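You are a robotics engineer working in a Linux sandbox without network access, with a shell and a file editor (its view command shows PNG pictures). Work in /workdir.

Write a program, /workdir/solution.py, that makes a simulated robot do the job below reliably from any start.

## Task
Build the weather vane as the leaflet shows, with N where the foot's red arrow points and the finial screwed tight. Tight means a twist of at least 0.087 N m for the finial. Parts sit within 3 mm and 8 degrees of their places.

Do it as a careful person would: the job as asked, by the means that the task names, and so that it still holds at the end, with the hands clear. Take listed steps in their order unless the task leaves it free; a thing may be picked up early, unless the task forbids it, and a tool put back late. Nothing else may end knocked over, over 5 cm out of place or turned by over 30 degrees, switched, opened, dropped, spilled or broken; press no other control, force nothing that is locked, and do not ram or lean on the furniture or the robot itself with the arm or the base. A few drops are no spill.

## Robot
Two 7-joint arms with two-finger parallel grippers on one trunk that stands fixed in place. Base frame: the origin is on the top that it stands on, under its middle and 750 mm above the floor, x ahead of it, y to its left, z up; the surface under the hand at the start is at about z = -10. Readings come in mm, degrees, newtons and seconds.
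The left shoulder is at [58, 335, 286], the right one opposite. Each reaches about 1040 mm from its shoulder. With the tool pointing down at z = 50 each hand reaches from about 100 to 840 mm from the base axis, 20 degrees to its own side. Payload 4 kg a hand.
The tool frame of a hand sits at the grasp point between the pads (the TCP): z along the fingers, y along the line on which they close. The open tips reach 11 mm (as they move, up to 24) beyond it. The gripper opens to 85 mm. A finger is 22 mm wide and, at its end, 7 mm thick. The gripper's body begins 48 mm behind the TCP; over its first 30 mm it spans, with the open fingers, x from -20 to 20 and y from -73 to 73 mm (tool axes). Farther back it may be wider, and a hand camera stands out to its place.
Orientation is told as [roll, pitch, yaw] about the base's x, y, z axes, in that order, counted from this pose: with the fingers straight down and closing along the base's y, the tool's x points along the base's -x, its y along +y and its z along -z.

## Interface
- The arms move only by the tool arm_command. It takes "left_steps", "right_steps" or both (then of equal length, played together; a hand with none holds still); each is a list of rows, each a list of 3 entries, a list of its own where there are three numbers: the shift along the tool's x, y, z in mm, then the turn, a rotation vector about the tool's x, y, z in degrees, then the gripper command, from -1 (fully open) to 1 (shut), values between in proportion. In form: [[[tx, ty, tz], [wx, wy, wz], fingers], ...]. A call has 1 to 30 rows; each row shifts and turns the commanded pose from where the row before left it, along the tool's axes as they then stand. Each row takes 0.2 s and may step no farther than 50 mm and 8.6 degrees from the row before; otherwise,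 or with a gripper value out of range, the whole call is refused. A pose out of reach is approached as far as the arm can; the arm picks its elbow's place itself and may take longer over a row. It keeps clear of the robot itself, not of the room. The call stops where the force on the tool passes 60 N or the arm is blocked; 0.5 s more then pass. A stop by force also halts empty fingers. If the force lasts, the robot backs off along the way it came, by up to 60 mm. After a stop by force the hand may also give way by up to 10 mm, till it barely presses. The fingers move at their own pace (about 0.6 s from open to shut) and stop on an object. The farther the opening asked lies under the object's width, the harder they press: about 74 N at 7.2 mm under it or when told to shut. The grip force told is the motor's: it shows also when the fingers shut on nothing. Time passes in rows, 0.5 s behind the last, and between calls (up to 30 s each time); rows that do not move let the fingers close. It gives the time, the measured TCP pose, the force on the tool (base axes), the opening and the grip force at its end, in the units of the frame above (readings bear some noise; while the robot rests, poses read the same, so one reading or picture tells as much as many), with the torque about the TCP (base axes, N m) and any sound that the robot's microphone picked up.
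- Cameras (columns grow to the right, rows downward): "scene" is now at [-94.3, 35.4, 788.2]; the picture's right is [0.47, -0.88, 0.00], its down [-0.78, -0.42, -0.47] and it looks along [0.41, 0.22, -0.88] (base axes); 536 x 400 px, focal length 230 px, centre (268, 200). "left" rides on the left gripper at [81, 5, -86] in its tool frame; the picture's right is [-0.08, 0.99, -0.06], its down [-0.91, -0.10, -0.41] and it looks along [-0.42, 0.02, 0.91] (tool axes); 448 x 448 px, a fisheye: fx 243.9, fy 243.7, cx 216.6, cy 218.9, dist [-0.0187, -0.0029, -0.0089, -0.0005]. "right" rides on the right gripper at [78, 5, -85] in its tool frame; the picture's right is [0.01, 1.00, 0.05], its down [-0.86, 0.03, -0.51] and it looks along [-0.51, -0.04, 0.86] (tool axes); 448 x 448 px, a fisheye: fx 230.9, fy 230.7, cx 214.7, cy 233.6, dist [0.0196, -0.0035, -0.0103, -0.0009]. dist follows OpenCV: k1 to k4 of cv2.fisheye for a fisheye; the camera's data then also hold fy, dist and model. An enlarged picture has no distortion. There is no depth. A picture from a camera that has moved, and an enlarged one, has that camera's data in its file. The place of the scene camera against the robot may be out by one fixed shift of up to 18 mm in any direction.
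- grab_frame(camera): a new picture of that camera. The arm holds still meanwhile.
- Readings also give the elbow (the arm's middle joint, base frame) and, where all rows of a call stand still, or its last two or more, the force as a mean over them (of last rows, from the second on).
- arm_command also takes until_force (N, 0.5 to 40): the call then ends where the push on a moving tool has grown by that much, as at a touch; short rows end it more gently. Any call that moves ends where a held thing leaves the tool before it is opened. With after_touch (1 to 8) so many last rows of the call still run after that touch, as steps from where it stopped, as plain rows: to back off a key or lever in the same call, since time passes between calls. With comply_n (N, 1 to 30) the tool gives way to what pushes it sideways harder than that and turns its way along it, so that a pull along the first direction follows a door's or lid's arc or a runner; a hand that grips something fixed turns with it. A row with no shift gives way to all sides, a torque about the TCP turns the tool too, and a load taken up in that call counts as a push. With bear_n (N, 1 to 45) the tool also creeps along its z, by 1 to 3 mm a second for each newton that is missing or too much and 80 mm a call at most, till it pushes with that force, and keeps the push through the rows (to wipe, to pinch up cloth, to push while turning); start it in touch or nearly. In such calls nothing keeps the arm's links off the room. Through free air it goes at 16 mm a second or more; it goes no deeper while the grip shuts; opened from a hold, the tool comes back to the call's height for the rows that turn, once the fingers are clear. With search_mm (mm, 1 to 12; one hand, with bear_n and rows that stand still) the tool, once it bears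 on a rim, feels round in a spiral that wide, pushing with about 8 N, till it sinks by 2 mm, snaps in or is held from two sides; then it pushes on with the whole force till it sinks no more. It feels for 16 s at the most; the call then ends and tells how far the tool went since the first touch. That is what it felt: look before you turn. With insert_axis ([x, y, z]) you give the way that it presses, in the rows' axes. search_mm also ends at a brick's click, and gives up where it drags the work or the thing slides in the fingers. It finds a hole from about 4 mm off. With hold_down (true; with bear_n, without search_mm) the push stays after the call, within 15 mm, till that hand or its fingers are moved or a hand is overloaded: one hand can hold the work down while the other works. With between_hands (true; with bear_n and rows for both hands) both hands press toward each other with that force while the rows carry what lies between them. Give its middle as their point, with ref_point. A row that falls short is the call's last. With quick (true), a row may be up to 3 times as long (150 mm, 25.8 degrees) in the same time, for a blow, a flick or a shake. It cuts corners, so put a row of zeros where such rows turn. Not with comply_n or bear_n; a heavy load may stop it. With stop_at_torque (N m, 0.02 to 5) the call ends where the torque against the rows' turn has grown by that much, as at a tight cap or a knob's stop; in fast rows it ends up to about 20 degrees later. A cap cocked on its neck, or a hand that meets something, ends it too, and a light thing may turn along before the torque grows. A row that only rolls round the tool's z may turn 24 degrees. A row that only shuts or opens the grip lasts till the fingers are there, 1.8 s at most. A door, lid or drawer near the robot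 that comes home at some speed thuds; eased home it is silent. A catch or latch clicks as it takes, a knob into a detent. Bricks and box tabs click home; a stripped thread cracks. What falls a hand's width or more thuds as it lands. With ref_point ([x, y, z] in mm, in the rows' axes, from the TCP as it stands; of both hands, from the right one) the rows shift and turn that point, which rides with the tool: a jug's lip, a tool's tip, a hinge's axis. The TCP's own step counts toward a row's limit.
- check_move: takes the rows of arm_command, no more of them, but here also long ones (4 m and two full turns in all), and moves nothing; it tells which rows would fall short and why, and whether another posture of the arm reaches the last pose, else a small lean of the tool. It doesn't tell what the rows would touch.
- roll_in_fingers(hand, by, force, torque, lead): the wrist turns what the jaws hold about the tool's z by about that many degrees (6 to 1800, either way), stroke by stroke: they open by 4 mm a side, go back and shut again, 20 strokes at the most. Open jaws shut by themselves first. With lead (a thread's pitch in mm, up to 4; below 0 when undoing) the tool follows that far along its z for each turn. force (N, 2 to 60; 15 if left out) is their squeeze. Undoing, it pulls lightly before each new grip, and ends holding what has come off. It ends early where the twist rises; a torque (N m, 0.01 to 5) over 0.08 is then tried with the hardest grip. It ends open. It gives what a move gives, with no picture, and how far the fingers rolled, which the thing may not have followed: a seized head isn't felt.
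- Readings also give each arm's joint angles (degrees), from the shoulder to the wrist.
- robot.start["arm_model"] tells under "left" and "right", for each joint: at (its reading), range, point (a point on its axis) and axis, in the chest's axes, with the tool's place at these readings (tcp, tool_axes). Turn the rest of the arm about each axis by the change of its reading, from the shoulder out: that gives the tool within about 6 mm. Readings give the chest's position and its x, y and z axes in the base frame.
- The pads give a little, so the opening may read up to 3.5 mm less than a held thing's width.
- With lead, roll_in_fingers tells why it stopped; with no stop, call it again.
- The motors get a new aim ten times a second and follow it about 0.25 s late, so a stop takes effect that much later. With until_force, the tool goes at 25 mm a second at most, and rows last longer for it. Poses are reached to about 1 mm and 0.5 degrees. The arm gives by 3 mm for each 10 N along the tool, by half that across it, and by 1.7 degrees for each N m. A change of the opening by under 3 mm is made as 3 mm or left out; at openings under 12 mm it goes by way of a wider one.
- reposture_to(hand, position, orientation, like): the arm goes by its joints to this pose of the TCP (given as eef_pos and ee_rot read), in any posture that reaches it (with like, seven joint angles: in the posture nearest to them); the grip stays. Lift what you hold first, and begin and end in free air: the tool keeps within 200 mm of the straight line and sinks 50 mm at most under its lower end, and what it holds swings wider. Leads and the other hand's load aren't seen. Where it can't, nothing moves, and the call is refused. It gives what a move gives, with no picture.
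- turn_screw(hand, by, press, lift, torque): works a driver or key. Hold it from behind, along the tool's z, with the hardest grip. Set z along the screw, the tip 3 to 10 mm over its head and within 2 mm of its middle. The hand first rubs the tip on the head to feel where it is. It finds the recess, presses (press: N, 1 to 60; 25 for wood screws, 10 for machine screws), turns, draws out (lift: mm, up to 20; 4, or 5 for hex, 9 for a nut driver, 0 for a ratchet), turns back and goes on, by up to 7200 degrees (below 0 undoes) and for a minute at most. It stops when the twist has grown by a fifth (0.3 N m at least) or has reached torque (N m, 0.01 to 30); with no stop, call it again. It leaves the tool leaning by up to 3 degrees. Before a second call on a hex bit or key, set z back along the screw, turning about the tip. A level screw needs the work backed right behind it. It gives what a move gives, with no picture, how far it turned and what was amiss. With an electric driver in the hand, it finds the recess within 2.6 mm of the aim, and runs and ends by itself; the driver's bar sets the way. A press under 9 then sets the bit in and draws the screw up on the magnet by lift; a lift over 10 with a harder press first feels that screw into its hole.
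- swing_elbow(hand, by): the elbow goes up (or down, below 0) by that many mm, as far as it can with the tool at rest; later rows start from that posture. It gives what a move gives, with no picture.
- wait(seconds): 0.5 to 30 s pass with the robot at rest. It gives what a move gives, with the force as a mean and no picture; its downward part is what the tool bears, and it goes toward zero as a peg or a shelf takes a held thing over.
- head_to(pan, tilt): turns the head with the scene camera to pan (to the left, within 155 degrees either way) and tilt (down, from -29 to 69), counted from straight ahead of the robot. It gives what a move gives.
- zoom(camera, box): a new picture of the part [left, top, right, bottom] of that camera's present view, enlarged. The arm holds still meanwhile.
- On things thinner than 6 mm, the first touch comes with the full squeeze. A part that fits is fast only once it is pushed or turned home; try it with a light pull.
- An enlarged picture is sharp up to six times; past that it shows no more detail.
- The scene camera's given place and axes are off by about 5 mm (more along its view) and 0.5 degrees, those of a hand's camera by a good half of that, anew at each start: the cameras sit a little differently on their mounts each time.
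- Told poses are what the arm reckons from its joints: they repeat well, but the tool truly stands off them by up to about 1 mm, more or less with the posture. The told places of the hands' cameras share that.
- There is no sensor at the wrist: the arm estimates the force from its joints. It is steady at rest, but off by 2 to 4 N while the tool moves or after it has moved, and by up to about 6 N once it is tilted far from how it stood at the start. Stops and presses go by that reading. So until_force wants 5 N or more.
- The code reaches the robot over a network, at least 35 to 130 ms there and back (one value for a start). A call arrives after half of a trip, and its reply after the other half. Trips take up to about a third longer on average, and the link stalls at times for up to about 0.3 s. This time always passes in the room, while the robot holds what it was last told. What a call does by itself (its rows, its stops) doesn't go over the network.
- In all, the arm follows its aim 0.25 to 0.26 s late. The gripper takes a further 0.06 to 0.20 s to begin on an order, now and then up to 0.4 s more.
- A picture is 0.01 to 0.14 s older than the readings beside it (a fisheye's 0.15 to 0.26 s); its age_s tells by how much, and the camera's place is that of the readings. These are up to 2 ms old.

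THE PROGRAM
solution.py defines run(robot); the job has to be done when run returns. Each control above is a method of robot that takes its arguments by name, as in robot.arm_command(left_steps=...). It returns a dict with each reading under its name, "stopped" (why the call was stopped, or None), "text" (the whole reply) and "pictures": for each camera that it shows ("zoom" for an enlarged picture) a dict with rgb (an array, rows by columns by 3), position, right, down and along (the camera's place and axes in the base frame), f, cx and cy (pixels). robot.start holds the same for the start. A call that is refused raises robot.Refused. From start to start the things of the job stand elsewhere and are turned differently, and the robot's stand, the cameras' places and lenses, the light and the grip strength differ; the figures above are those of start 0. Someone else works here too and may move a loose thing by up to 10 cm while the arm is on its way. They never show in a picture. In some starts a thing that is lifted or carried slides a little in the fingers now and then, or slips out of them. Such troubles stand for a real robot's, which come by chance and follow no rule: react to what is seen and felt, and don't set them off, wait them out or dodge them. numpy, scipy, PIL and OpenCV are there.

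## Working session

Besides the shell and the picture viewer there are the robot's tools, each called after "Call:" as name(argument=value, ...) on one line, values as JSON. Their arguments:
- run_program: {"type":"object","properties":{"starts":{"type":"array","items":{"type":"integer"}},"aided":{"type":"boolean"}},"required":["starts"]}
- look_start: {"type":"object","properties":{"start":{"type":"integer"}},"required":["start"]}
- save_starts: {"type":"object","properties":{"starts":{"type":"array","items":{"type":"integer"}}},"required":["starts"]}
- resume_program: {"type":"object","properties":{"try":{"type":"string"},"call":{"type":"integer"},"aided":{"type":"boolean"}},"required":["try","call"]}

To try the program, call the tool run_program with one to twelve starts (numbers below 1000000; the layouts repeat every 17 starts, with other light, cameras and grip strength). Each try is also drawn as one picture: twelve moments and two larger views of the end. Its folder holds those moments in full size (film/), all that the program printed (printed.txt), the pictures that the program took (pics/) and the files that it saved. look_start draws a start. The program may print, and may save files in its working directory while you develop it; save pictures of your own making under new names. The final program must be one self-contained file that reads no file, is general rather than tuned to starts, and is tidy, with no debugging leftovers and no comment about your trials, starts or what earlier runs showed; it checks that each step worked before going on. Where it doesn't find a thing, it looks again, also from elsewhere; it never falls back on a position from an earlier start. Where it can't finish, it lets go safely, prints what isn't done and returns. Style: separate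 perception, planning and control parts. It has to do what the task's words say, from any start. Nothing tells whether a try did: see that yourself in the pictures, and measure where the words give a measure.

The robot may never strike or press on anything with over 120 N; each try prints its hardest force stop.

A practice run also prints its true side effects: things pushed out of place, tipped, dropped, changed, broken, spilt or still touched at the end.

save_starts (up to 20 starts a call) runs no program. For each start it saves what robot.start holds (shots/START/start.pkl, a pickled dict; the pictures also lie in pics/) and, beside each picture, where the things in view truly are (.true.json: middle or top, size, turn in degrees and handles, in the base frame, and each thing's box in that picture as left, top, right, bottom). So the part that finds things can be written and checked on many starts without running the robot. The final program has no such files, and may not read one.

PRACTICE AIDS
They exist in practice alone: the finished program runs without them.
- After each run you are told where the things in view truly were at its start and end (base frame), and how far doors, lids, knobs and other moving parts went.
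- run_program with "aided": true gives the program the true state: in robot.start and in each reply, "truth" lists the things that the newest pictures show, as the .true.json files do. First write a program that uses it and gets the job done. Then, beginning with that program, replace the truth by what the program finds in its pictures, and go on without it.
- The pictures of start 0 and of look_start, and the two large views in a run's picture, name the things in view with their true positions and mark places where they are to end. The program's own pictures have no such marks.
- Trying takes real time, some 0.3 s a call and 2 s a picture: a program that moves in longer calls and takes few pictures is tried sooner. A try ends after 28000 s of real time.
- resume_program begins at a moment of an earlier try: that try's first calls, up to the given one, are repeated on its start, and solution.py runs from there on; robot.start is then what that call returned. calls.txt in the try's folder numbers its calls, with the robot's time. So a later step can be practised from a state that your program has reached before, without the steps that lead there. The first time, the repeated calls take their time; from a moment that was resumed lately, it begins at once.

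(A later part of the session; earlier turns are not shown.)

View /workdir/runs/031_start150/film.png

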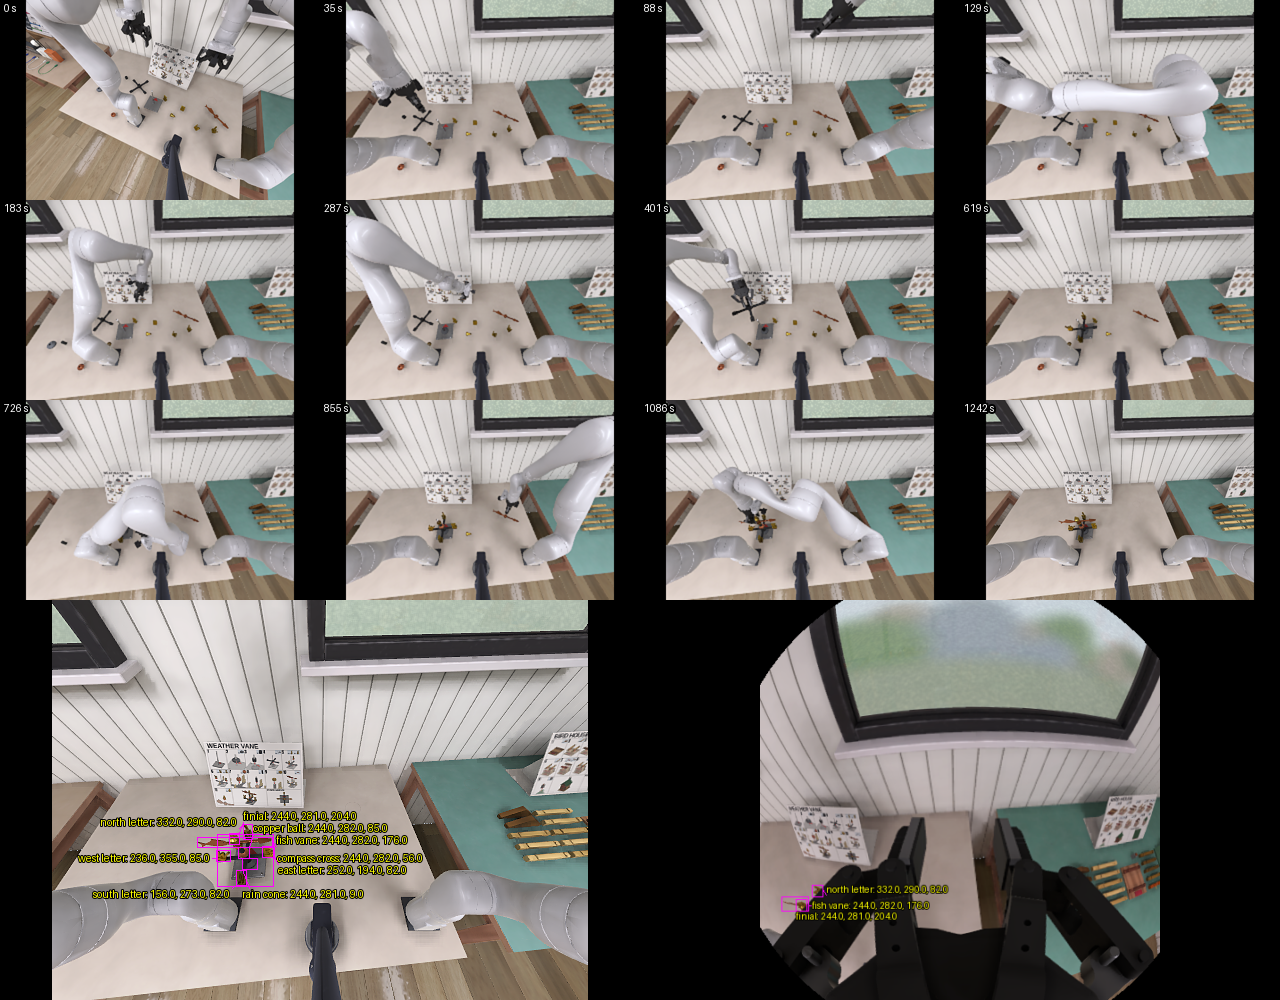

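```bash
cd /workdir && cat runs/031_start150/printed.txt | cut -c1-1500 | head -40; cat dev/show.py; ls runs/031_start150/pics | tail -3
```

```text
The weather vane is built and its finial is tight.
setbacks 1 [493 t1237 r1359] find_o
exec(open('/workdir/dev/common.py').read())
ims=[]; size=int(os.environ.get('S',320))
for arg in sys.argv[1:]:
    d,ids=arg.split(':'); r=Run(glob.glob('/workdir/runs/'+d.replace('_','_start'))[0])
    for i in ids.split(','):
        if i[0]=='p': im=r.rgb(i); ims.append(cv2.resize(im,(size,size),interpolation=cv2.INTER_AREA)); continue
        a,k,res=r.get(int(i))
        ims.append(cv2.resize(overlay(a[0],[res.match] if res else [],text=f"{r.n} {i}",sc=size/448),(size,size)))
mont(ims,1300//size)
529_zoom.png
551_zoom.json
551_zoom.png
```

```bash
cd /workdir && S=430 python3 dev/show.py 031_150:p84,p85,p94,p95,p109,p110 && dev/lg 031_start150 "===== copper ball held" | grep -vE "identify|no way th|find_again|measure_hold" | cut -c1-190 | head -28; grep SETBACK runs/031_start150/log.txt
```

```text
[345] plan_step#140 ===== copper ball held > l3.1 t36 w37.1 at [245. 281. 70.] True
[348]  l 1 [245.7 272.4 244.6] F [0.2 0.4 1.5] gap 36.00 31.70  
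[349] refit#142 p94 foot d [ 0.4 -0.3 -0. 0. 0. 0. ] sup 0.56 sh 0.38
[350]  l 1 [245.7 272.5 244.5] F [0.1 0.3 1.5] gap 36.00 31.50  
[351]  l 30 u10 [245.1 272.2 126.5] F [0.9 -1.8 2.5] gap 36.00 30.90  
[352]  l 9 u10 [244.9 272.3 98.0] F [0.0 -0.5 3.4] gap 36.00 31.60 TOUCH 
[352] left [-0.6 -0.2 0.4] rise 121.80
[353]  l 1 [244.8 273.4 98.3] F [0.6 0.8 2.8] gap 49.20 0.10  
[354]  l 30 u20 [245.4 272.9 246.8] F [1.3 0.2 2.8] gap 49.20 0.10  
[357] find_on_carrier#143 p95 copper ball off [-0. 0. -0.3 0.1 -0.1 0. ] sup 0.93 sh 0.76
[357] plan_step#144 ===== long sleeve l1.9 t45 w18.5 at [152. 696. -8.] > l1.4 t45 w18.5 at [245. 281. 101.] True
[358]  l 1 [196.4 158.7 152.9] F [2.9 0.6 1.5] gap 35.20 0.00  
[362]  l 1 [162.1 690.6 113.5] F [-0.5 -1.0 2.8] gap 35.20 0.10  
[364]  l 11 u10 [162.8 690.8 61.0] F [-0.4 -0.6 3.1] gap 35.20 0.00  
[366]  l 6 u10 [163.5 691.0 33.6] F [-1.0 -1.4 3.0] gap 35.20 0.10  
[367]  l 1 [162.9 690.8 33.5] F [-0.9 -1.3 3.3] gap 18.40 31.20  
[369]  l 16 u20 [163.2 690.6 112.6] F [-0.4 -1.6 1.8] gap 18.40 30.50  
[370] plan_step#148 ===== long sleeve held > l2.4 t45 w18.5 at [245. 281. 101.] True
[373]  l 1 [245.7 270.0 258.6] F [0.9 0.1 1.7] gap 18.00 30.40  
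[374] refit#150 p99 foot d [ 0. -0.1 -0. 0. 0. 0. ] sup 0.26 sh 0.04
[375]  l 1 [245.7 270.0 258.6] F [0.9 0.1 1.6] gap 18.00 30.50  
[376]  l 30 u10 [245.7 270.2 143.2] F [1.1 0.7 4.0] gap 18.00 30.60 TOUCH 
[376] left [-0. -0.2 0.5] rise 90.91
[377]  l 1 [245.7 270.2 143.1] F [1.0 0.8 3.1] gap 30.40 0.00  
[378]  l 24 u20 [245.2 270.3 258.5] F [1.3 -0.2 1.8] gap 30.40 0.10  
[381] find_on_carrier#151 p100 long sleeve off [ 0.3 -0.5 -0.1 -0.1 0. -0. ] sup 0.94 sh 0.86
[381] plan_step#152 ===== bearing ring l7.4 t63 w28.8 at [147. 376. -8.]/ > l1.6 t63 w28.8 at [245. 281. 142.] True
[382]  l 1 [196.9 158.6 189.6] F [2.9 1.0 3.2] gap 45.20 0.10  
[329 t667 r719] SETBACK reposture_to was refused: it found no way there; nothing moved
```

View /tmp/m.png

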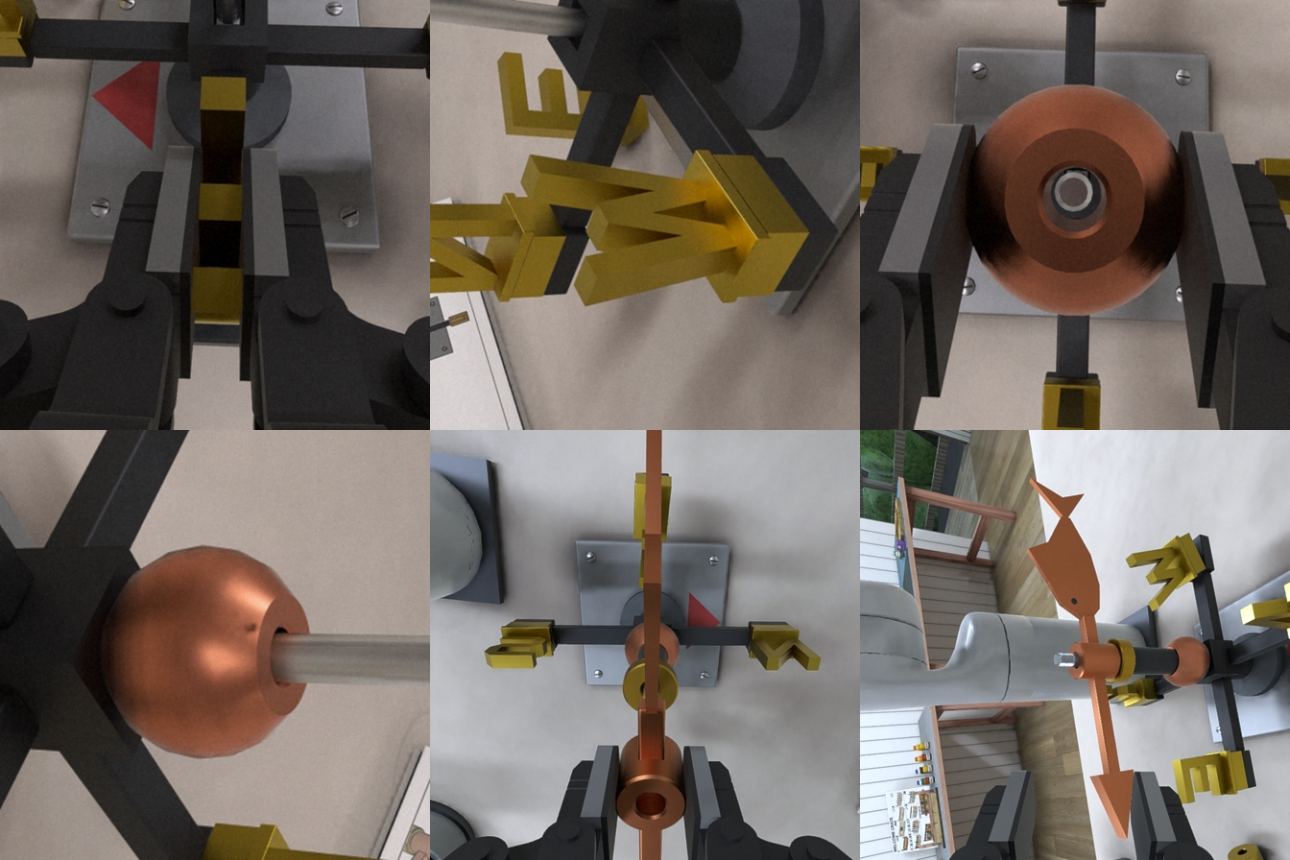

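```bash
cd /workdir && S=325 python3 dev/show.py 031_150:p99,p100,p101,p102,p103,p104,p105,p119; cat src/d1_kinematics.py | sed -n 1,110p
```

```text
# =============================================================================
# Planning
# =============================================================================

REST = np.array([0.0, -25, 0, 42, 0, 100, 0])   # the posture of an idle arm, drawn up over its shoulder
JOINT_MARGIN = 4.0
STRAIGHTEST_ELBOW = 14.0
ROUTE_CLEARANCE = 10.0
ARM_CLEARANCE = 12.0


@lru_cache(maxsize=None)
def hand_spheres(gap):
    """Spheres (x, y, z, radius) that cover the hand at this opening, in the tool frame."""
    tip, side = tip_reach(gap), gap / 2
    half = [(x, side + 3.5 + back / 14, tip - back, 4.5 + back / 14)
            for x in (-6.5, 0, 6.5) for back in (5, 12, 20, 29)]
    half += [(x, side + y, tip - 1, 1) for x in (-10, 10) for y in (1, 6)]
    half += [(x, side + 13, tip - 42, 12) for x in (-8, 8)]
    half += [(x, (side + 22) * (1 - t) + (44 + side * 0.4) * t, (tip - 50) * (1 - t) - (62 + side * 0.5) * t, 12)
             for x in (-5, 5) for t in (0, 0.33, 0.67, 1)]
    half += [(x, y, z, 13) for x in (-8, 8) for y, z in ((8, -60), (26, -62), (12, -82), (32, -82))]
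    half += [(-46, 7, z, 14) for z in (-94, -112)] + [(-52, 12, -89, 7)]
    half += [(62, 25, -163, 28)]
    spheres = half + [(x, -y, z, r) for x, y, z, r in half]
    spheres += [(0, 0, z, 42) for z in (-122, -150)] + [(0, 0, z, 45) for z in (-185, -220, -255)]
    spheres += [(0, 0, -305, 55), (55, 3, -116, 14), (84, 5, -100, 23), (62, 0, -163, 28)]
    return np.array(spheres, float)


class Arm:
    """One arm's kinematics. Postures are rows of seven joint angles."""

    SWIVELS = (0, 25, -25, 50, -50, 75, -75)

    def __init__(self, model, chest):
        self.limits = np.array(model["range"], float).T
        self.limits[0, 3] = STRAIGHTEST_ELBOW
        self.points = placed(chest, np.array(model["point"], float))
        self.axes = unit(np.array(model["axis"], float) @ chest[:3, :3].T)
        self.tool = shift(model["tcp"])
        self.tool[:3, :3] = Rotation.from_matrix(np.transpose(model["tool_axes"])).as_matrix()
        self.tool = chest @ self.tool
        self.points, self.axes, self.tool = (a[0] for a in self.chain(-np.array([model["at"]])))
        self.signs = np.sign(self.axes[range(7), [2, 1, 2, 1, 2, 1, 2]])
        self.shoulder = np.append(self.points[0, :2], self.points[1, 2])
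        self.upper, self.fore, self.hand = np.diff(np.append(self.points[1::2, 2], self.tool[2, 3]))
        self.rest = REST
        self.shunned = []   # postures at which something has gone wrong
        foot = self.shoulder * [1, 1, 0]
        self.column = [rod(foot, self.shoulder, 48, 45), box(shift(foot), (-52, -52, -20), (52, 52, 5))]

    def chain(self, postures):
        """Each posture's joint points, joint axes and tool pose."""
        link = np.tile(np.eye(4), (len(postures), 1, 1))
        points, axes = [], []
        for point, axis, angle in zip(self.points, self.axes, postures.T):
            points.append(link[:, :3, :3] @ point + link[:, :3, 3])
            axes.append(link[:, :3, :3] @ axis)
            joint = turn(axis, angle)
            joint[:, :3, 3] = point - joint[:, :3, :3] @ point
            link = link @ joint
        return np.stack(points, 1), np.stack(axes, 1), link @ self.tool

    def margin(self, postures):
        """The angle left to the nearest joint stop."""
        return np.minimum(postures - self.limits[0], self.limits[1] - postures).min(-1)

    def follow(self, postures, tools, rounds=4):
        """The postures that reach the tool poses by the least change, and their misses."""
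        weights = np.array([1, 1, 1, 5, 5, 5.0])
        for _ in range(rounds):
            points, axes, now = self.chain(postures)
            miss = step_between(now, tools) * weights
            rates = np.concatenate([np.radians(np.cross(axes, now[:, None, :3, 3] - points)), axes], 2) * weights
            gram = np.swapaxes(rates, 1, 2) @ rates + 0.01 * np.eye(6)
            postures = postures + np.clip(rates @ np.linalg.solve(gram, miss[..., None]), -20, 20)[..., 0]
        return postures, length(miss)

    def solve(self, tools, swivel):
        """Postures for tool poses with the elbow swivelled from its top place, for both wrist flips.

        The few mm by which the joints' axes miss one another are left out. NaN is out of reach.
        """
        span = tools[:, :3, 3] - self.hand * tools[:, :3, 2] - self.shoulder
        distance, along = length(span), unit(span)
        cosine = (distance ** 2 - self.upper ** 2 - self.fore ** 2) / (2 * self.upper * self.fore)
        bend = np.arccos(np.where(np.abs(cosine) < 1, cosine, np.nan))
        rise = np.arctan2(self.fore * np.sin(bend), self.upper + self.fore * np.cos(bend))[:, None]
        up = unit(Z - along * along[:, 2:])
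        out = np.cos(np.radians(swivel)) * up + np.sin(np.radians(swivel)) * np.cross(along, up)
        upper, hinge = np.cos(rise) * along + np.sin(rise) * out, np.cross(out, along)
        upper_axes = np.stack([np.cross(hinge, upper), hinge, upper], 2)
        fore_axes = upper_axes @ turn(Y, np.degrees(bend))[:, :3, :3]

        def both_zyz(r):
            angles = np.degrees(np.stack([np.arctan2(r[:, 1, 2], r[:, 0, 2]), np.arccos(np.clip(r[:, 2, 2], -1, 1)),
                                          np.arctan2(r[:, 2, 1], -r[:, 2, 0])], 1))
            return angles, (angles * [1, -1, 1] + [360, 180, 360]) % 360 - 180

        plain, flipped = both_zyz(upper_axes)
        shoulder = np.where(np.abs(plain[:, 2:]) < 110, plain, flipped)
        wrists = both_zyz(np.swapaxes(fore_axes, 1, 2) @ tools[:, :3, :3] @ self.tool[:3, :3].T)
        return [np.column_stack([shoulder, np.degrees(bend), wrist]) * self.signs for wrist in wrists]

    def solids(self, posture):
        """The arm as an obstacle for the other one."""
        points, _, tool = (a[0] for a in self.chain(posture[None]))
        return self.column + [rod(points[1], points[3], 62, 50), rod(points[3], points[5], 55, 45),
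                              box(tool, (-60, -75, -350), (105, 75, 25), 30)]
```

View /tmp/m.png

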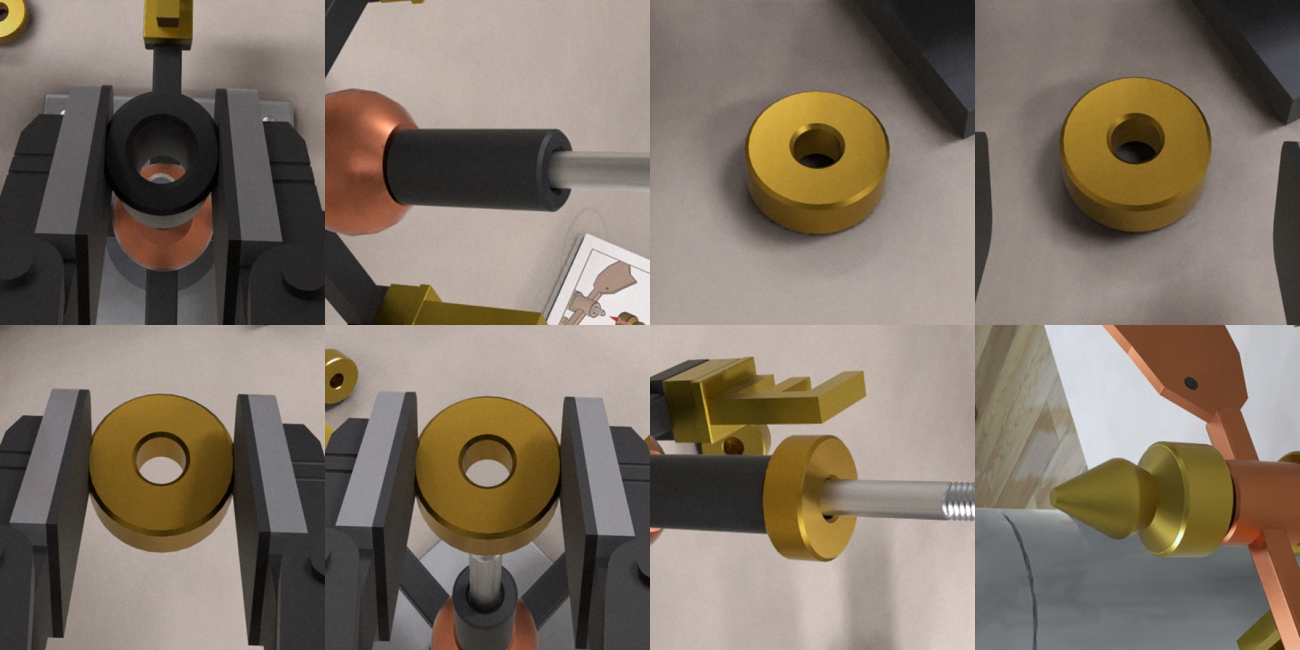

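```bash
cd /workdir && sed -n 110,210p src/d1_kinematics.py; sed -n 385,400p runs/031_start150/calls.txt | cut -c1-330
```

```text
                              box(tool, (-60, -75, -350), (105, 75, 25), 30)]

    def link_clearance(self, postures, solids):
        """How far the upper arm and forearm keep from the solids, and the hand from the upper arm."""
        points, _, tool = self.chain(postures)
        share = np.linspace(0.15, 1, 7)[:, None]
        upper, fore = (points[:, [a]] * (1 - share) + points[:, [b]] * share for a, b in ((1, 3), (3, 5)))
        hand = placed(tool, np.array([[0, 0, -20], [0, 35, -70], [0, -35, -70], [65, 0, -105], [45, 0, -165.0]]))
        inner = length(hand[:, :, None] - upper[:, None]).min((1, 2)) - 92
        return np.minimum(inner, clearance(np.concatenate([upper, fore], 1), np.repeat([58, 50], 7), solids))

    def reach(self, tools, solids, near, ways=None, stiffness=1.0):
        """The best posture for each tool pose and what it costs (infinite: there is none).

        `stiffness` weighs the change from the posture `near`.
        With `ways`, the tool also has to go straight along these, and the postures are those at their ends.
        """
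        best, costs = np.zeros((len(tools), 7)), np.full(len(tools), np.inf)
        for swivel in self.SWIVELS:
            todo = np.flatnonzero(costs > abs(swivel) / 25 + 0.5)
            for postures in self.solve(tools[todo], swivel):
                left, cost = todo, np.zeros(len(todo))
                for share in (0,) if ways is None else (0, 0.5, 1):
                    if share and len(left):
                        postures, misses = self.follow(postures, shift(share * ways[left]) @ tools[left])
                        cost[misses > 3] = np.inf
                    margin = self.margin(postures)
                    strain = (abs(swivel) / 25 + np.maximum(20 - margin, 0) / 8 + np.maximum(np.abs(postures[:, 0]) - 105, 0) / 12
                              + stiffness * np.abs(postures - near).max(1) / 200
                              + 4 * sum(np.abs(postures - shunned).max(1) < 35 for shunned in self.shunned))
                    good = (margin > JOINT_MARGIN) & (np.maximum(cost, strain) < costs[left])
                    room = self.link_clearance(postures[good], solids)
                    cost[good] = np.maximum(cost[good], strain[good] + (40 - room) / 10)
                    good[good] = (room > ARM_CLEARANCE) & (cost[good] < costs[left[good]])
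                    left, cost, postures = left[good], cost[good], postures[good]
                best[left], costs[left] = postures, cost
        return best, costs

    def room(self, postures, spheres, solids, floor):
        """How far the whole arm, with these spheres on its tool, keeps from solids and floor."""
        centres = placed(self.chain(postures)[2], spheres[:, :3])
        return np.minimum.reduce([clearance(centres, spheres[:, 3], solids + self.column),
                                  self.link_clearance(postures, solids),
                                  (centres[..., 2] - spheres[:, 3]).min(1) - floor])

    def route(self, start, end, spheres, solids, floor, corridor):
        """Postures that lead clear of everything from start to end with the tool in the corridor, or None.

        Trees of free legs are grown from both ends till they meet; then corners are cut.
        """
        ends, chance = np.array([start, end]), np.random.default_rng(0)
        tight = self.room(ends, spheres, solids, floor) - 2
        places = self.chain(ends)[2][:, :3, 3]

        def furthest(a, b):
            """The posture up to which the leg from a to b is free: b itself, if all of it is."""
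            leg = np.linspace(a, b, int(np.abs(b - a).max() / 1.5) + 2)
            away = np.abs(leg[:, None] - ends).max(2)
            needed = np.minimum(tight + away / 5, ROUTE_CLEARANCE + np.minimum(away / 8, 10)).min(1)
            blocked = self.room(leg, spheres, solids, floor) < needed
            blocked |= distance(self.chain(leg)[2][:, :3, 3], corridor) > 0
            return leg[int(0.7 * blocked.argmax())] if blocked.any() else b

        def grow(tree, aim):
            branch = min(tree, key=lambda each: length(each[-1] - aim))
            tree.append(branch + [furthest(branch[-1], aim)])
            return tree[-1]

        def some_posture(spread):
            """A posture somewhere between the ends, with the tool roughly over the straight line."""
            share = np.clip(chance.uniform(-0.3, 1.3), 0, 1)
            posture = [1 - share, share] @ ends + chance.normal(0, spread, (1, 7))
            tool = self.chain(posture)[2]
            tool[0, :3, 3] = [1 - share, share] @ places + chance.normal(0, 3 * spread, 3) + chance.uniform(0, 250) * Z
            low, high = self.limits + [[JOINT_MARGIN], [-JOINT_MARGIN]]
            return np.clip(self.follow(posture, tool, 6)[0][0], low, high)

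        trees, aim = ([[start]], [[end]]), end
        for attempt in range(500):
            first = grow(trees[attempt % 2], aim)
            second = grow(trees[1 - attempt % 2], first[-1])
            if second[-1] is first[-1]:
                break
            aim = some_posture(min(attempt / 2, 70) * chance.random())
        else:
            return None
        way = (first + second[-2::-1])[::(-1) ** attempt]
        for _ in range(4):
            ahead = [stop for a, b in zip(way, way[1:]) for stop in np.linspace(a, b, 4)[1:]]
            way = way[:1]
            while ahead:
                last = next((i for i in range(len(ahead))[::-1] if furthest(way[0], ahead[i]) is ahead[i]), 0)
                way, ahead = [ahead[last]] + way, ahead[last + 1:]
        return way[1:]


385 802.4 s reposture_to
386 804.9 s reposture_to
387 805.7 s arm_command
388 805.9 s zoom
389 808.8 s arm_command
390 808.9 s zoom
391 810.8 s arm_command
392 812.0 s arm_command
393 814.6 s wait
394 818.7 s arm_command
395 818.8 s zoom
396 821.1 s reposture_to
397 821.9 s arm_command
398 822.0 s zoom
399 823.1 s arm_command
400 827.9 s arm_command
```

```bash
cd /workdir && for s in 127 129; do echo "#### $s"; W=170 dev/lg 031_start$s "===== W" | grep -vE "no way th" | head -42; done
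```

```text
#### 127
[315] plan_step#143 ===== W r1.3 t9 w8.4 at [ 43. 166. -8.] > r1.0 t9 w8.4 at [266. 356. 54.] True
[316]  r 1 [250.0 -328.5 827.6] F [1.7 3.4 -1.3] gap 24.00 0.20  
[321]  r 1 [41.7 164.4 128.9] F [0.8 2.5 -0.8] gap 24.00 0.10  
[322] find_again#144 p96 W d [-0.9 -0.2 0. 0. 0. 0.1] sup 0.88 sh 1.00
[323]  r 11 u10 [40.9 163.9 75.9] F [1.1 3.2 -0.1] gap 24.00 0.00  
[324] find_again#145 p97 W d [-0.1 0.4 0. 0. 0. 0. ] sup 0.95 sh 1.00
[325]  r 6 u10 [40.2 164.4 48.0] F [2.2 1.8 -0.3] gap 24.00 0.10  
[326]  r 1 [40.3 164.2 48.0] F [2.7 0.9 0.4] gap 8.40 40.90  
[328]  r 16 u20 [41.2 165.0 128.5] F [1.5 2.0 -2.4] gap 8.40 40.70  
[329] measure_hold#146 p98 W dw [-0.3 0.1 -0. ] rt [-0. 0.1 -0. ] sup 0.87 sh 0.60
[329] plan_step#147 ===== W held > r1.8 t9 w8.4 at [266. 356. 54.] True
[335]  r 1 [266.1 353.5 146.8] F [0.7 1.8 -2.7] gap 8.40 40.80  
[336] measure_hold#148 p99 W dw [-0.1 1.8 0. ] rt [-0. 1.7 -0. ] sup 0.84 sh 0.63
[336] refit#149 p99 compass cross d [0.3 0.2 0. 0. 0. 0. ] sup 0.59 sh 0.12
[337]  r 1 [266.0 354.0 146.9] F [1.3 2.1 -1.2] gap 8.40 40.40  
[338]  r 11 u10 [266.0 355.2 110.1] F [0.9 4.0 7.3] gap 8.40 41.20  
[339]  r 1 [266.2 355.2 110.6] F [0.7 2.9 -0.1] gap 8.40 41.00  
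[339] left [0.2 1.6 0.1] rise 11.56
[340]  r 8 {'bear_n': 15 'search_mm': 4} [269.8 356.7 109.4] F [-1.2 2.8 4.8] gap 8.40 40.30  
[341] measure_hold#150 p100 W dw [ 0.1 -0.1 -3. ] rt [0. 0. 0.] sup 0.75 sh 0.62
[341] left [ 3.7 3.2 -4. ]
[341] SETBACK it doesn't go home
[342]  r 8 u20 [270.5 354.6 141.5] F [0.7 2.2 -3.8] gap 8.40 41.00  
[343]  r 1 [271.8 352.9 136.2] F [0.5 1.7 -2.3] gap 8.40 40.80  
[344]  r 1 [271.8 353.1 136.5] F [1.0 2.0 -0.4] gap 20.10 0.00  
[345]  r 2 u20 [270.2 355.0 141.3] F [0.5 2.1 -1.1] gap 20.10 0.20  
[346]  r 1 [271.5 353.3 135.2] F [0.9 2.9 -0.6] gap 20.10 0.00  
[350] find_on_carrier#151 p101 W off [ 0.1 1. -1.2 0. 0.1 1.1] sup 0.23 sh 0.96
[351] find_on_carrier#152 p102 W off [ 0.7 0.8 -0.2 0. 0. 0.5] sup 0.20 sh 0.96
[358] find_on_carrier#153 p103 W off [-0.1 0. 0.2 0. 0.1 -0.3] sup 0.23 sh 1.00
[359] find_on_carrier#154 p104 W off [ 0. 0.1 0.3 0.1 0.1 -0.2] sup 0.26 sh 1.00
[362] find_on_carrier#155 p105 W off [ 0.4 2. 0. 0. 0. -0.1] sup 0.22 sh 1.00
[363] find_on_carrier#156 p106 W off [-0.5 1.9 -3. 0. -0. 0.3] sup 0.21 sh 0.94
[366] find_on_carrier#157 p107 W off [ 0.5 -3.1 -0.4 0. -0.1 -0. ] sup 0.18 sh 0.99
[367] find_on_carrier#158 p108 W off [ 0.5 -3.2 -0.4 0.1 -0.1 0. ] sup 0.19 sh 0.99
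[371] identify#160 p110 [145.4 328.2 -8. ] N [150.9 355.1 4.9] yaw 79.74 lean 98.45 sup 0.35 sh 0.68
[372] identify#162 p111 [352.4 91.2 -8. ] finial [346. 82.6 10.5] yaw -53.14 lean 108.84 sup 0.93 sh 1.00
[376] identify#165 p113 [-84.9 48. -8. ] S [-90.2 -2.1 7.4] yaw 90.98 lean 84.16 sup 0.24 sh 1.00
[377] identify#167 p114 [30.6 10.5 -8. ] N [77.3 -2.7 -8. ] yaw 175.38 lean 0.00 sup 0.29 sh 0.83
[378] identify#169 p115 [ 251.1 -147. -8. ] W [ 240.1 -166.7 4.9] yaw 10.53 lean 98.51 sup 0.31 sh 0.72
[379] identify#171 p116 [119.1 331.5 -8. ] None
[380] identify#173 p117 [-87.9 205.5 -8. ] W [-89.8 201.2 -8. ] yaw -146.44 lean 0.00 sup 0.17 sh 0.57
#### 129
[299] plan_step#112 ===== W r0.9 t0 w7.8 at [ 460. -364. -7.] > r1.3 t0 w7.8 at [ 269. -131. 51.] True
[300]  r 1 [249.6 -328.9 827.6] F [2.5 1.6 0.7] gap 24.10 0.00  
[305]  r 1 [460.3 -364.7 126.9] F [0.9 1.8 -1.7] gap 24.10 0.10  
[306] find_again#113 p78 W d [ 0.4 0.3 0. 0. 0. -0.7] sup 0.92 sh 1.00
[307]  r 11 u10 [460.2 -364.4 75.2] F [1.9 1.0 -1.0] gap 24.10 0.20  
[308] find_again#114 p79 W d [-0.1 0.2 0. 0. 0. -0.1] sup 0.96 sh 1.00
[309]  r 6 u10 [460.4 -364.3 47.0] F [0.9 0.6 0.7] gap 24.10 0.10  
[310]  r 1 [460.2 -364.3 46.8] F [0.8 0.5 0.7] gap 8.10 93.70  
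[312]  r 16 u20 [460.5 -364.1 127.4] F [0.3 1.9 -2.0] gap 8.10 93.50  
[313] measure_hold#115 p80 W dw [ 0.7 -0.7 0. ] rt [0.1 0. 0. ] sup 0.79 sh 0.76
[313] plan_step#116 ===== W held > r1.8 t0 w7.8 at [ 269. -131. 51.] True
[316]  r 1 [268.8 -132.5 139.9] F [1.2 1.2 -1.8] gap 7.50 93.80  
[317] measure_hold#117 p81 W dw [ 0.1 -0.4 -6. ] rt [ 0. 0.1 -0. ] sup 0.83 sh 0.77
[317] refit#118 p81 compass cross d [-0. -0.2 0. 0. 0. 0. ] sup 0.77 sh 0.36
[318]  r 1 [268.6 -131.4 146.2] F [1.1 0.7 -2.4] gap 7.50 93.80  
[319]  r 11 u10 [268.0 -130.8 108.0] F [-1.4 2.8 0.4] gap 7.50 93.30 TOUCH 
[319] left [-0.7 1.3 -2.7] rise 10.68
[320]  r 8 {'bear_n': 15 'search_mm': 4} [274.2 -126.4 109.1] F [-7.6 8.3 5.5] gap 8.10 93.70  
[321] measure_hold#119 p82 W dw [-0.3 -0.1 0. ] rt [ 0. -0. 0.] sup 0.81 sh 0.71
[321] left [ 5. 5. -1.6]
[321] SETBACK it doesn't go home
[322]  r 8 u20 [276.9 -128.9 144.7] F [1.2 0.6 -1.2] gap 8.10 93.80  
[323]  r 1 [279.8 -130.9 142.7] F [0.2 1.4 -1.1] gap 8.10 94.00  
[324]  r 1 [279.7 -131.0 142.7] F [0.1 1.4 -0.5] gap 20.00 0.10  
[325]  r 1 u20 [277.3 -128.6 144.7] F [0.9 0.9 -0.9] gap 20.00 0.10  
[326]  r 1 [279.8 -131.1 142.8] F [0.9 -0.4 -2.1] gap 20.00 0.20  
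[330] find_on_carrier#120 p83 W off [ 0.2 -0.6 1. 0.2 0. -1.2] sup 0.21 sh 1.00
[331] find_on_carrier#121 p84 W off [ 0.1 -2.6 3.8 -0.1 -0. -1.4] sup 0.21 sh 1.00
[335] find_on_carrier#122 p85 W off [ 0.6 0.4 0.4 0.3 0.3 -1.4] sup 0.29 sh 1.00
[336] find_on_carrier#123 p86 W off [ 0.3 0.5 0.3 0.2 -0.2 -0.4] sup 0.24 sh 1.00
[339] find_on_carrier#124 p87 W off [ 0.6 1.4 0.8 0.3 0.1 -1. ] sup 0.24 sh 1.00
[340] find_on_carrier#125 p88 W off [ 0.6 1.4 0.6 0.2 0. -1. ] sup 0.25 sh 1.00
[343] find_on_carrier#126 p89 W off [-1.3 -0.3 0.1 -0. -0. -0.4] sup 0.19 sh 1.00
[344] find_on_carrier#127 p90 W off [-0.3 0.4 -0.2 -0. 0. -0.4] sup 0.22 sh 1.00
[348] identify#129 p92 [ 355.3 -101.6 -6.8] W [ 344.7 -117.5 5.1] yaw -58.35 lean 98.57 sup 0.89 sh 1.00
[349] identify#131 p93 [ -28.7 -287.6 -6.8] None
[350] identify#133 p94 [46.3 9.4 -6.8] None
[351] identify#135 p95 [ 65.8 -427.1 -6.8] None
[352] identify#137 p96 [119.8 318.4 -6.8] None
[353] identify#139 p97 [ 131.8 -130.1 -6.8] N [ 145.1 -124.3 7.3] yaw -161.70 lean 83.95 sup 0.42 sh 0.86
[356] identify#141 p98 [ 360.9 -103.5 -6.8] W [ 345.5 -117.4 5.4] yaw -57.99 lean 99.20 sup 0.90 sh 1.00
[356] plan_step#142 None
```

```bash
cd /workdir && for f in runs/02[0-9]_*/log.txt runs/03*/log.txt; do awk -v f=$(echo $f | cut -d/ -f2) '/=====/{s=$0; sub(/.*===== /,"",s); sub(/ held.*/,"",s); name=s} / left \[/{l=$0; sub(/.* left /,"",l); if(p){print "      ->", l; p=0} last=l} /search_mm/{t=$0; sub(/.*gap [0-9.]+ [0-9.]+/,"",t); sub(/stopped.*hand.: /,"",t); printf "%s %s %s |%s", f, name, last, substr(t,1,70); p=1}' $f; done | cut -c1-200 | tail -70
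```

```text
026_start14 rain cone  | it sank and bears again, or is held from two sides; the commanded pos026_start2 compass cross  | it sank and bears again, or is held from two sides; the commanded pos026_start
030_start126 rain cone [ 0.2 -0.5 42.3] rise 190.22 | it sank and bears again, or is held from two sides; the commanded pos      -> [ 0.2 -0.3 0.1]
030_start126 compass cross [ 0.1 -0.4 3.6] rise 147.33 | it sank and bears again, or is held from two sides; the commanded pos      -> [-0.3 -0.4 0.7]
030_start128 rain cone [ 0.6 -0.3 62.4] rise 181.19 | it sank and bears again, or is held from two sides; the commanded pos      -> [-0.4 -0.1 -0.7]
030_start131 bearing ring [-0.4 0.5 3. ] rise 50.30 | it sank and bears again, or is held from two sides; the commanded pos      -> [-0.8 1.2 2.8]
030_start131 fish vane [-0.8 -0.7 5.7] rise 39.89 |        -> [-0.3 -1.2 5.4]
030_start131 fish vane [-0.4 -1. 5.5] rise 39.89 | it sank and bears again, or is held from two sides; the commanded pos      -> [-0.7 -0.5 5.3]
030_start132 compass cross [-1.3 1.1 24.2] rise 148.35 | it sank and bears again, or is held from two sides; the commanded pos      -> [-0.8 1.9 2.4]
030_start132 compass cross [-0.1 0.3 68.7] rise 148.35 | it sank and bears again, or is held from two sides; the commanded pos      -> [-1.3 2.1 1.1]
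030_start132 compass cross [-0.5 0.2 27.1] rise 148.35 | it sank and bears again, or is held from two sides; the commanded pos      -> [-1. 1. 4.6]
030_start132 compass cross [-1.1 1.7 9.3] rise 148.35 |        -> [-1.1 1.9 3.2]
030_start132 compass cross [-1.2 1.8 3.2] rise 148.35 | it sank and bears again, or is held from two sides; the commanded pos      -> [-1.6 1.3 3.2]
031_start123 W [0.7 1.1 2. ] rise 11.56 |        -> [ 4. 0.6 -1. ]
031_start123 E [ 0.3 -0.7 -3.2] rise 11.56 |        -> [ 1.7 -1.2 -3.6]
031_start127 rain cone [-0.8 -1.5 69.3] rise 195.80 | it sank and bears again, or is held from two sides; the commanded pos      -> [ 1.2 0.7 56.6]
031_start127 rain cone [ 1.4 0.8 56. ] rise 195.80 | it sank and bears again, or is held from two sides; the commanded pos      -> [1.2 0.8 0. ]
031_start127 compass cross [ 0.2 -0. 0.5] rise 151.66 | it sank and bears again, or is held from two sides; the commanded pos      -> [-0.6 -0.9 -2.1]
031_start127 N [1.6 0.2 7.4] rise 11.56 |        -> [ 1.6 1.2 -1.7]
031_start127 W [0.2 1.6 0.1] rise 11.56 |        -> [ 3.7 3.2 -4. ]
031_start129 rain cone [-0.2 0.9 64.3] rise 180.96 | it sank and bears again, or is held from two sides; the commanded pos      -> [-1.2 0.9 1. ]
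031_start129 W [-0.7 1.3 -2.7] rise 10.68 |        -> [ 5. 5. -1.6]
031_start134 rain cone [ 0.2 1.6 66.5] rise 191.70 |        -> [-0. 1.3 0.6]
031_start142 W [0.5 1. 8.8] rise 11.51 |        -> [ 5.2 3.1 -0.2]
031_start143 S [ 0.2 -0.1 8.2] rise 11.23 | it sank and bears again, or is held from two sides; the commanded pos      -> [-3.4 -0.3 -3.7]
031_start143 W [ 0.6 -0.1 -2.2] rise 11.23 |        -> [ 0.8 1.3 -7. ]
031_start143 fish vane [0.3 0.5 3.4] rise 39.09 | it sank and bears again, or is held from two sides; the commanded pos      -> [0.7 0.8 3.1]
031_start147 long sleeve [-0.9 0. 0.2] rise 92.50 |        -> [-1.1 -0.1 0.2]
031_start150 rain cone [-0.9 -1.9 66.6] rise 191.81 | it sank and bears again, or is held from two sides; the commanded pos      -> [-0.5 -0.4 -0.8]
031_start152 N [ 2.1 0.3 -0.3] rise 11.17 |        -> [ 2.5 1.1 -1.7]
```

```bash
cd /workdir && for s in 134; do echo "#### $s"; W=190 dev/lg 031_start$s "===== W" | grep -vE "no way th|identify" | head -42; done; echo '### 142';  W=170 dev/lg 031_start142 "===== W" | grep -vE "no way th|identify" | sed -n 10,50p
```

```text
#### 134
[274] plan_step#131 ===== W r4.2 t9 w8.2 at [-134. -70. 0.] > r1.4 t9 w8.2 at [352. 267. 61.] True
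[275]  r 1 [237.4 -264.0 827.8] F [-2.2 -0.3 -2.4] gap 24.40 0.00  
[282]  r 1 [-135.8 -69.9 136.1] F [-0.1 -0.5 -0.7] gap 24.40 0.10  
[283] find_again#132 p87 W d [-0.5 -0.1 0. 0. 0. 0.3] sup 0.93 sh 1.00
[284]  r 11 u10 [-135.9 -70.2 83.6] F [-1.1 -0.1 -0.8] gap 24.40 0.10  
[285] find_again#133 p88 W d [-0.3 -0. 0. 0. 0. 0. ] sup 0.91 sh 1.00
[286]  r 6 u10 [-137.1 -70.6 55.2] F [0.3 -0.1 0.4] gap 24.40 0.10  
[287]  r 1 [-137.1 -70.6 55.2] F [0.4 -0.3 0.7] gap 8.40 92.90  
[289]  r 16 u20 [-136.5 -70.0 135.3] F [-1.1 -0.3 -2.3] gap 8.40 92.80  
[290] measure_hold#134 p89 W dw [ 0.2 -0.3 0. ] rt [ 0. -0. 0.] sup 0.84 sh 0.58
[290] plan_step#135 ===== W held > r2.8 t9 w8.2 at [352. 267. 61.] True
[291] STOP reposture_to [-202. -45. 270.] at [-198.6 -49.7 248.8] [126.8 -2.7 -6.1 128.9 1.0 25.0 -111.6] the held thing left the tool
[291] SETBACK the right arm has been stopped on its way
[348] plan_step#212 None
[348] SETBACK it is out of sight or out of reach
[393] plan_step#272 None
[393] SETBACK it is out of sight or out of reach
[408] astray [101.4 21.9 -59.7 87.2 29.3 92.7 43.7] [ 99.3 -74. -3.5 123.1 7.7 53.9 83.4] [154.6 -54.4 -33.9 122.2 50.3 93.9 17.7] True
[408] SETBACK the left arm has left its way
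[427] plan_step#309 None
[427] SETBACK it is out of sight or out of reach
[473] plan_step#360 None
[473] SETBACK it is out of sight or out of reach
[543] plan_step#453 None
[543] SETBACK it is out of sight or out of reach
[543] SETBACK the W could not be mounted: it is out of sight or out of reach
### 142
[215] measure_hold#119 p78 W dw [ 0.2 -0.4 0. ] rt [-0. 0. -0.] sup 0.84 sh 0.36
[215] plan_step#120 ===== W held > l0.6 t27 w8.4 at [422. -3. -9.] False
[219] measure_hold#121 p79 W dw [0.2 0. 0. ] rt [-0. 0. -0.] sup 0.90 sh 0.35
[220]  l 12 u10 [425.6 0.7 70.0] F [-0.3 1.9 -0.1] gap 8.40 76.40  
[221]  l 9 u7 [425.6 1.2 45.7] F [0.5 0.3 1.6] gap 8.40 76.60  
[222]  l 1 [425.6 1.1 44.4] F [0.0 -0.1 -0.4] gap 20.90 0.00  
[223]  l 16 u20 [425.7 0.4 125.9] F [0.1 1.7 -1.2] gap 20.90 0.00  
[223] plan_step#122 ===== compass cross r1.7 t54 w27.2 at [343. 218. -9.] > r1.9 t54 w27.2 at [262. -3. 43.] True
[224]  r 1 [249.5 -328.8 827.1] F [0.2 0.5 0.8] gap 43.60 0.10  
[232]  r 1 [352.7 211.1 106.8] F [-0.6 0.4 0.6] gap 43.60 0.00  
[233] find_again#123 p80 compass cross d [ 0. 0.4 0. 0. 0. -0. ] sup 0.89 sh 0.60
[234]  r 11 u10 [353.0 211.1 55.4] F [-2.5 0.0 1.9] gap 43.60 0.00  
[235] find_again#124 p81 compass cross d [ 0.3 -0.1 0. 0. 0. -0. ] sup 0.89 sh 0.53
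[236]  r 6 u10 [352.8 211.9 26.7] F [-2.2 -0.3 0.3] gap 43.60 0.10  
[237]  r 1 [352.6 211.0 26.5] F [-2.1 -0.3 -0.5] gap 27.50 76.10  
[239]  r 16 u20 [352.3 211.2 106.1] F [-0.9 -1.7 -2.7] gap 27.50 75.50  
[240] measure_hold#125 p82 compass cross dw [-0.5 0.1 -0. ] rt [ 0.1 0. -0. ] sup 0.96 sh 0.46
[240] plan_step#126 ===== compass cross held > r1.2 t54 w27.2 at [262. -3. 43.] True
[243]  r 1 [273.6 -6.4 255.1] F [-0.5 0.1 -2.0] gap 27.50 75.50  
[244] measure_hold#127 p83 compass cross dw [-0. 0. -0.] rt [-0. 0. 0.] sup 0.95 sh 0.47
[244] refit#128 p83 foot d [ 0.2 -0. -0. 0. 0. 0. ] sup 0.85 sh 0.15
[245]  r 1 [273.6 -6.4 255.2] F [-0.6 0.1 -2.0] gap 27.50 76.10  
[246]  r 30 u10 [274.2 -6.5 137.0] F [-1.7 0.3 -0.5] gap 27.50 75.50  
[247]  r 16 u10 [274.2 -5.9 79.7] F [-1.7 -0.4 2.0] gap 27.50 76.00 TOUCH 
[247] left [0.2 0.4 0.4] rise 150.99
[248]  r 1 [275.4 -6.1 79.3] F [-2.2 -0.7 1.6] gap 39.60 0.10  
[249]  r 30 u20 [274.6 -6.1 227.4] F [-1.2 -1.4 -2.2] gap 39.60 0.10  
[250]  r 6 u20 [274.6 -6.0 257.7] F [-1.2 0.0 -3.4] gap 39.60 0.20  
[253] find_on_carrier#129 p84 compass cross off [ 0.6 0.4 -0.1 0.1 -0. -0.1] sup 0.93 sh 0.95
[253] plan_step#130 ===== copper ball l1.0 t0 w37.7 at [138. -3. -9.] > l0.4 t0 w37.7 at [422. 157. -9.] False
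[254]  l 1 [249.6 328.9 826.9] F [-0.7 -0.4 1.0] gap 53.70 0.10  
[260]  l 1 [138.2 -3.0 101.6] F [1.3 1.0 -0.5] gap 53.70 0.00  
[261] find_again#131 p85 copper ball d [0.6 2.1 0. 0. 0. 0. ] sup 0.91 sh 0.93
[262]  l 11 u10 [139.2 -0.6 49.9] F [-1.1 0.4 -0.2] gap 53.70 0.00  
[263] find_again#132 p86 copper ball d [0.6 0.1 0. 0. 0. 0. ] sup 0.78 sh 0.82
[264]  l 6 u10 [140.7 -0.7 22.1] F [-0.7 1.7 -1.3] gap 53.70 0.20  
[265]  l 1 [140.6 -0.8 22.5] F [-0.8 1.9 -0.7] gap 37.60 68.80  
[267]  l 16 u20 [139.9 -0.8 102.1] F [-0.2 0.4 -2.8] gap 37.60 69.40  
[268] measure_hold#133 p87 copper ball dw [-1. -0.6 0. ] rt [ 0. -2. 0.] sup 0.90 sh 0.97
[268] plan_step#134 ===== copper ball held > l0.7 t2 w37.7 at [422. 157. -9.] False
[273] measure_hold#135 p88 copper ball dw [-0.1 0.2 -0. ] rt [ 0. -0. 0.] sup 0.92 sh 0.97
```

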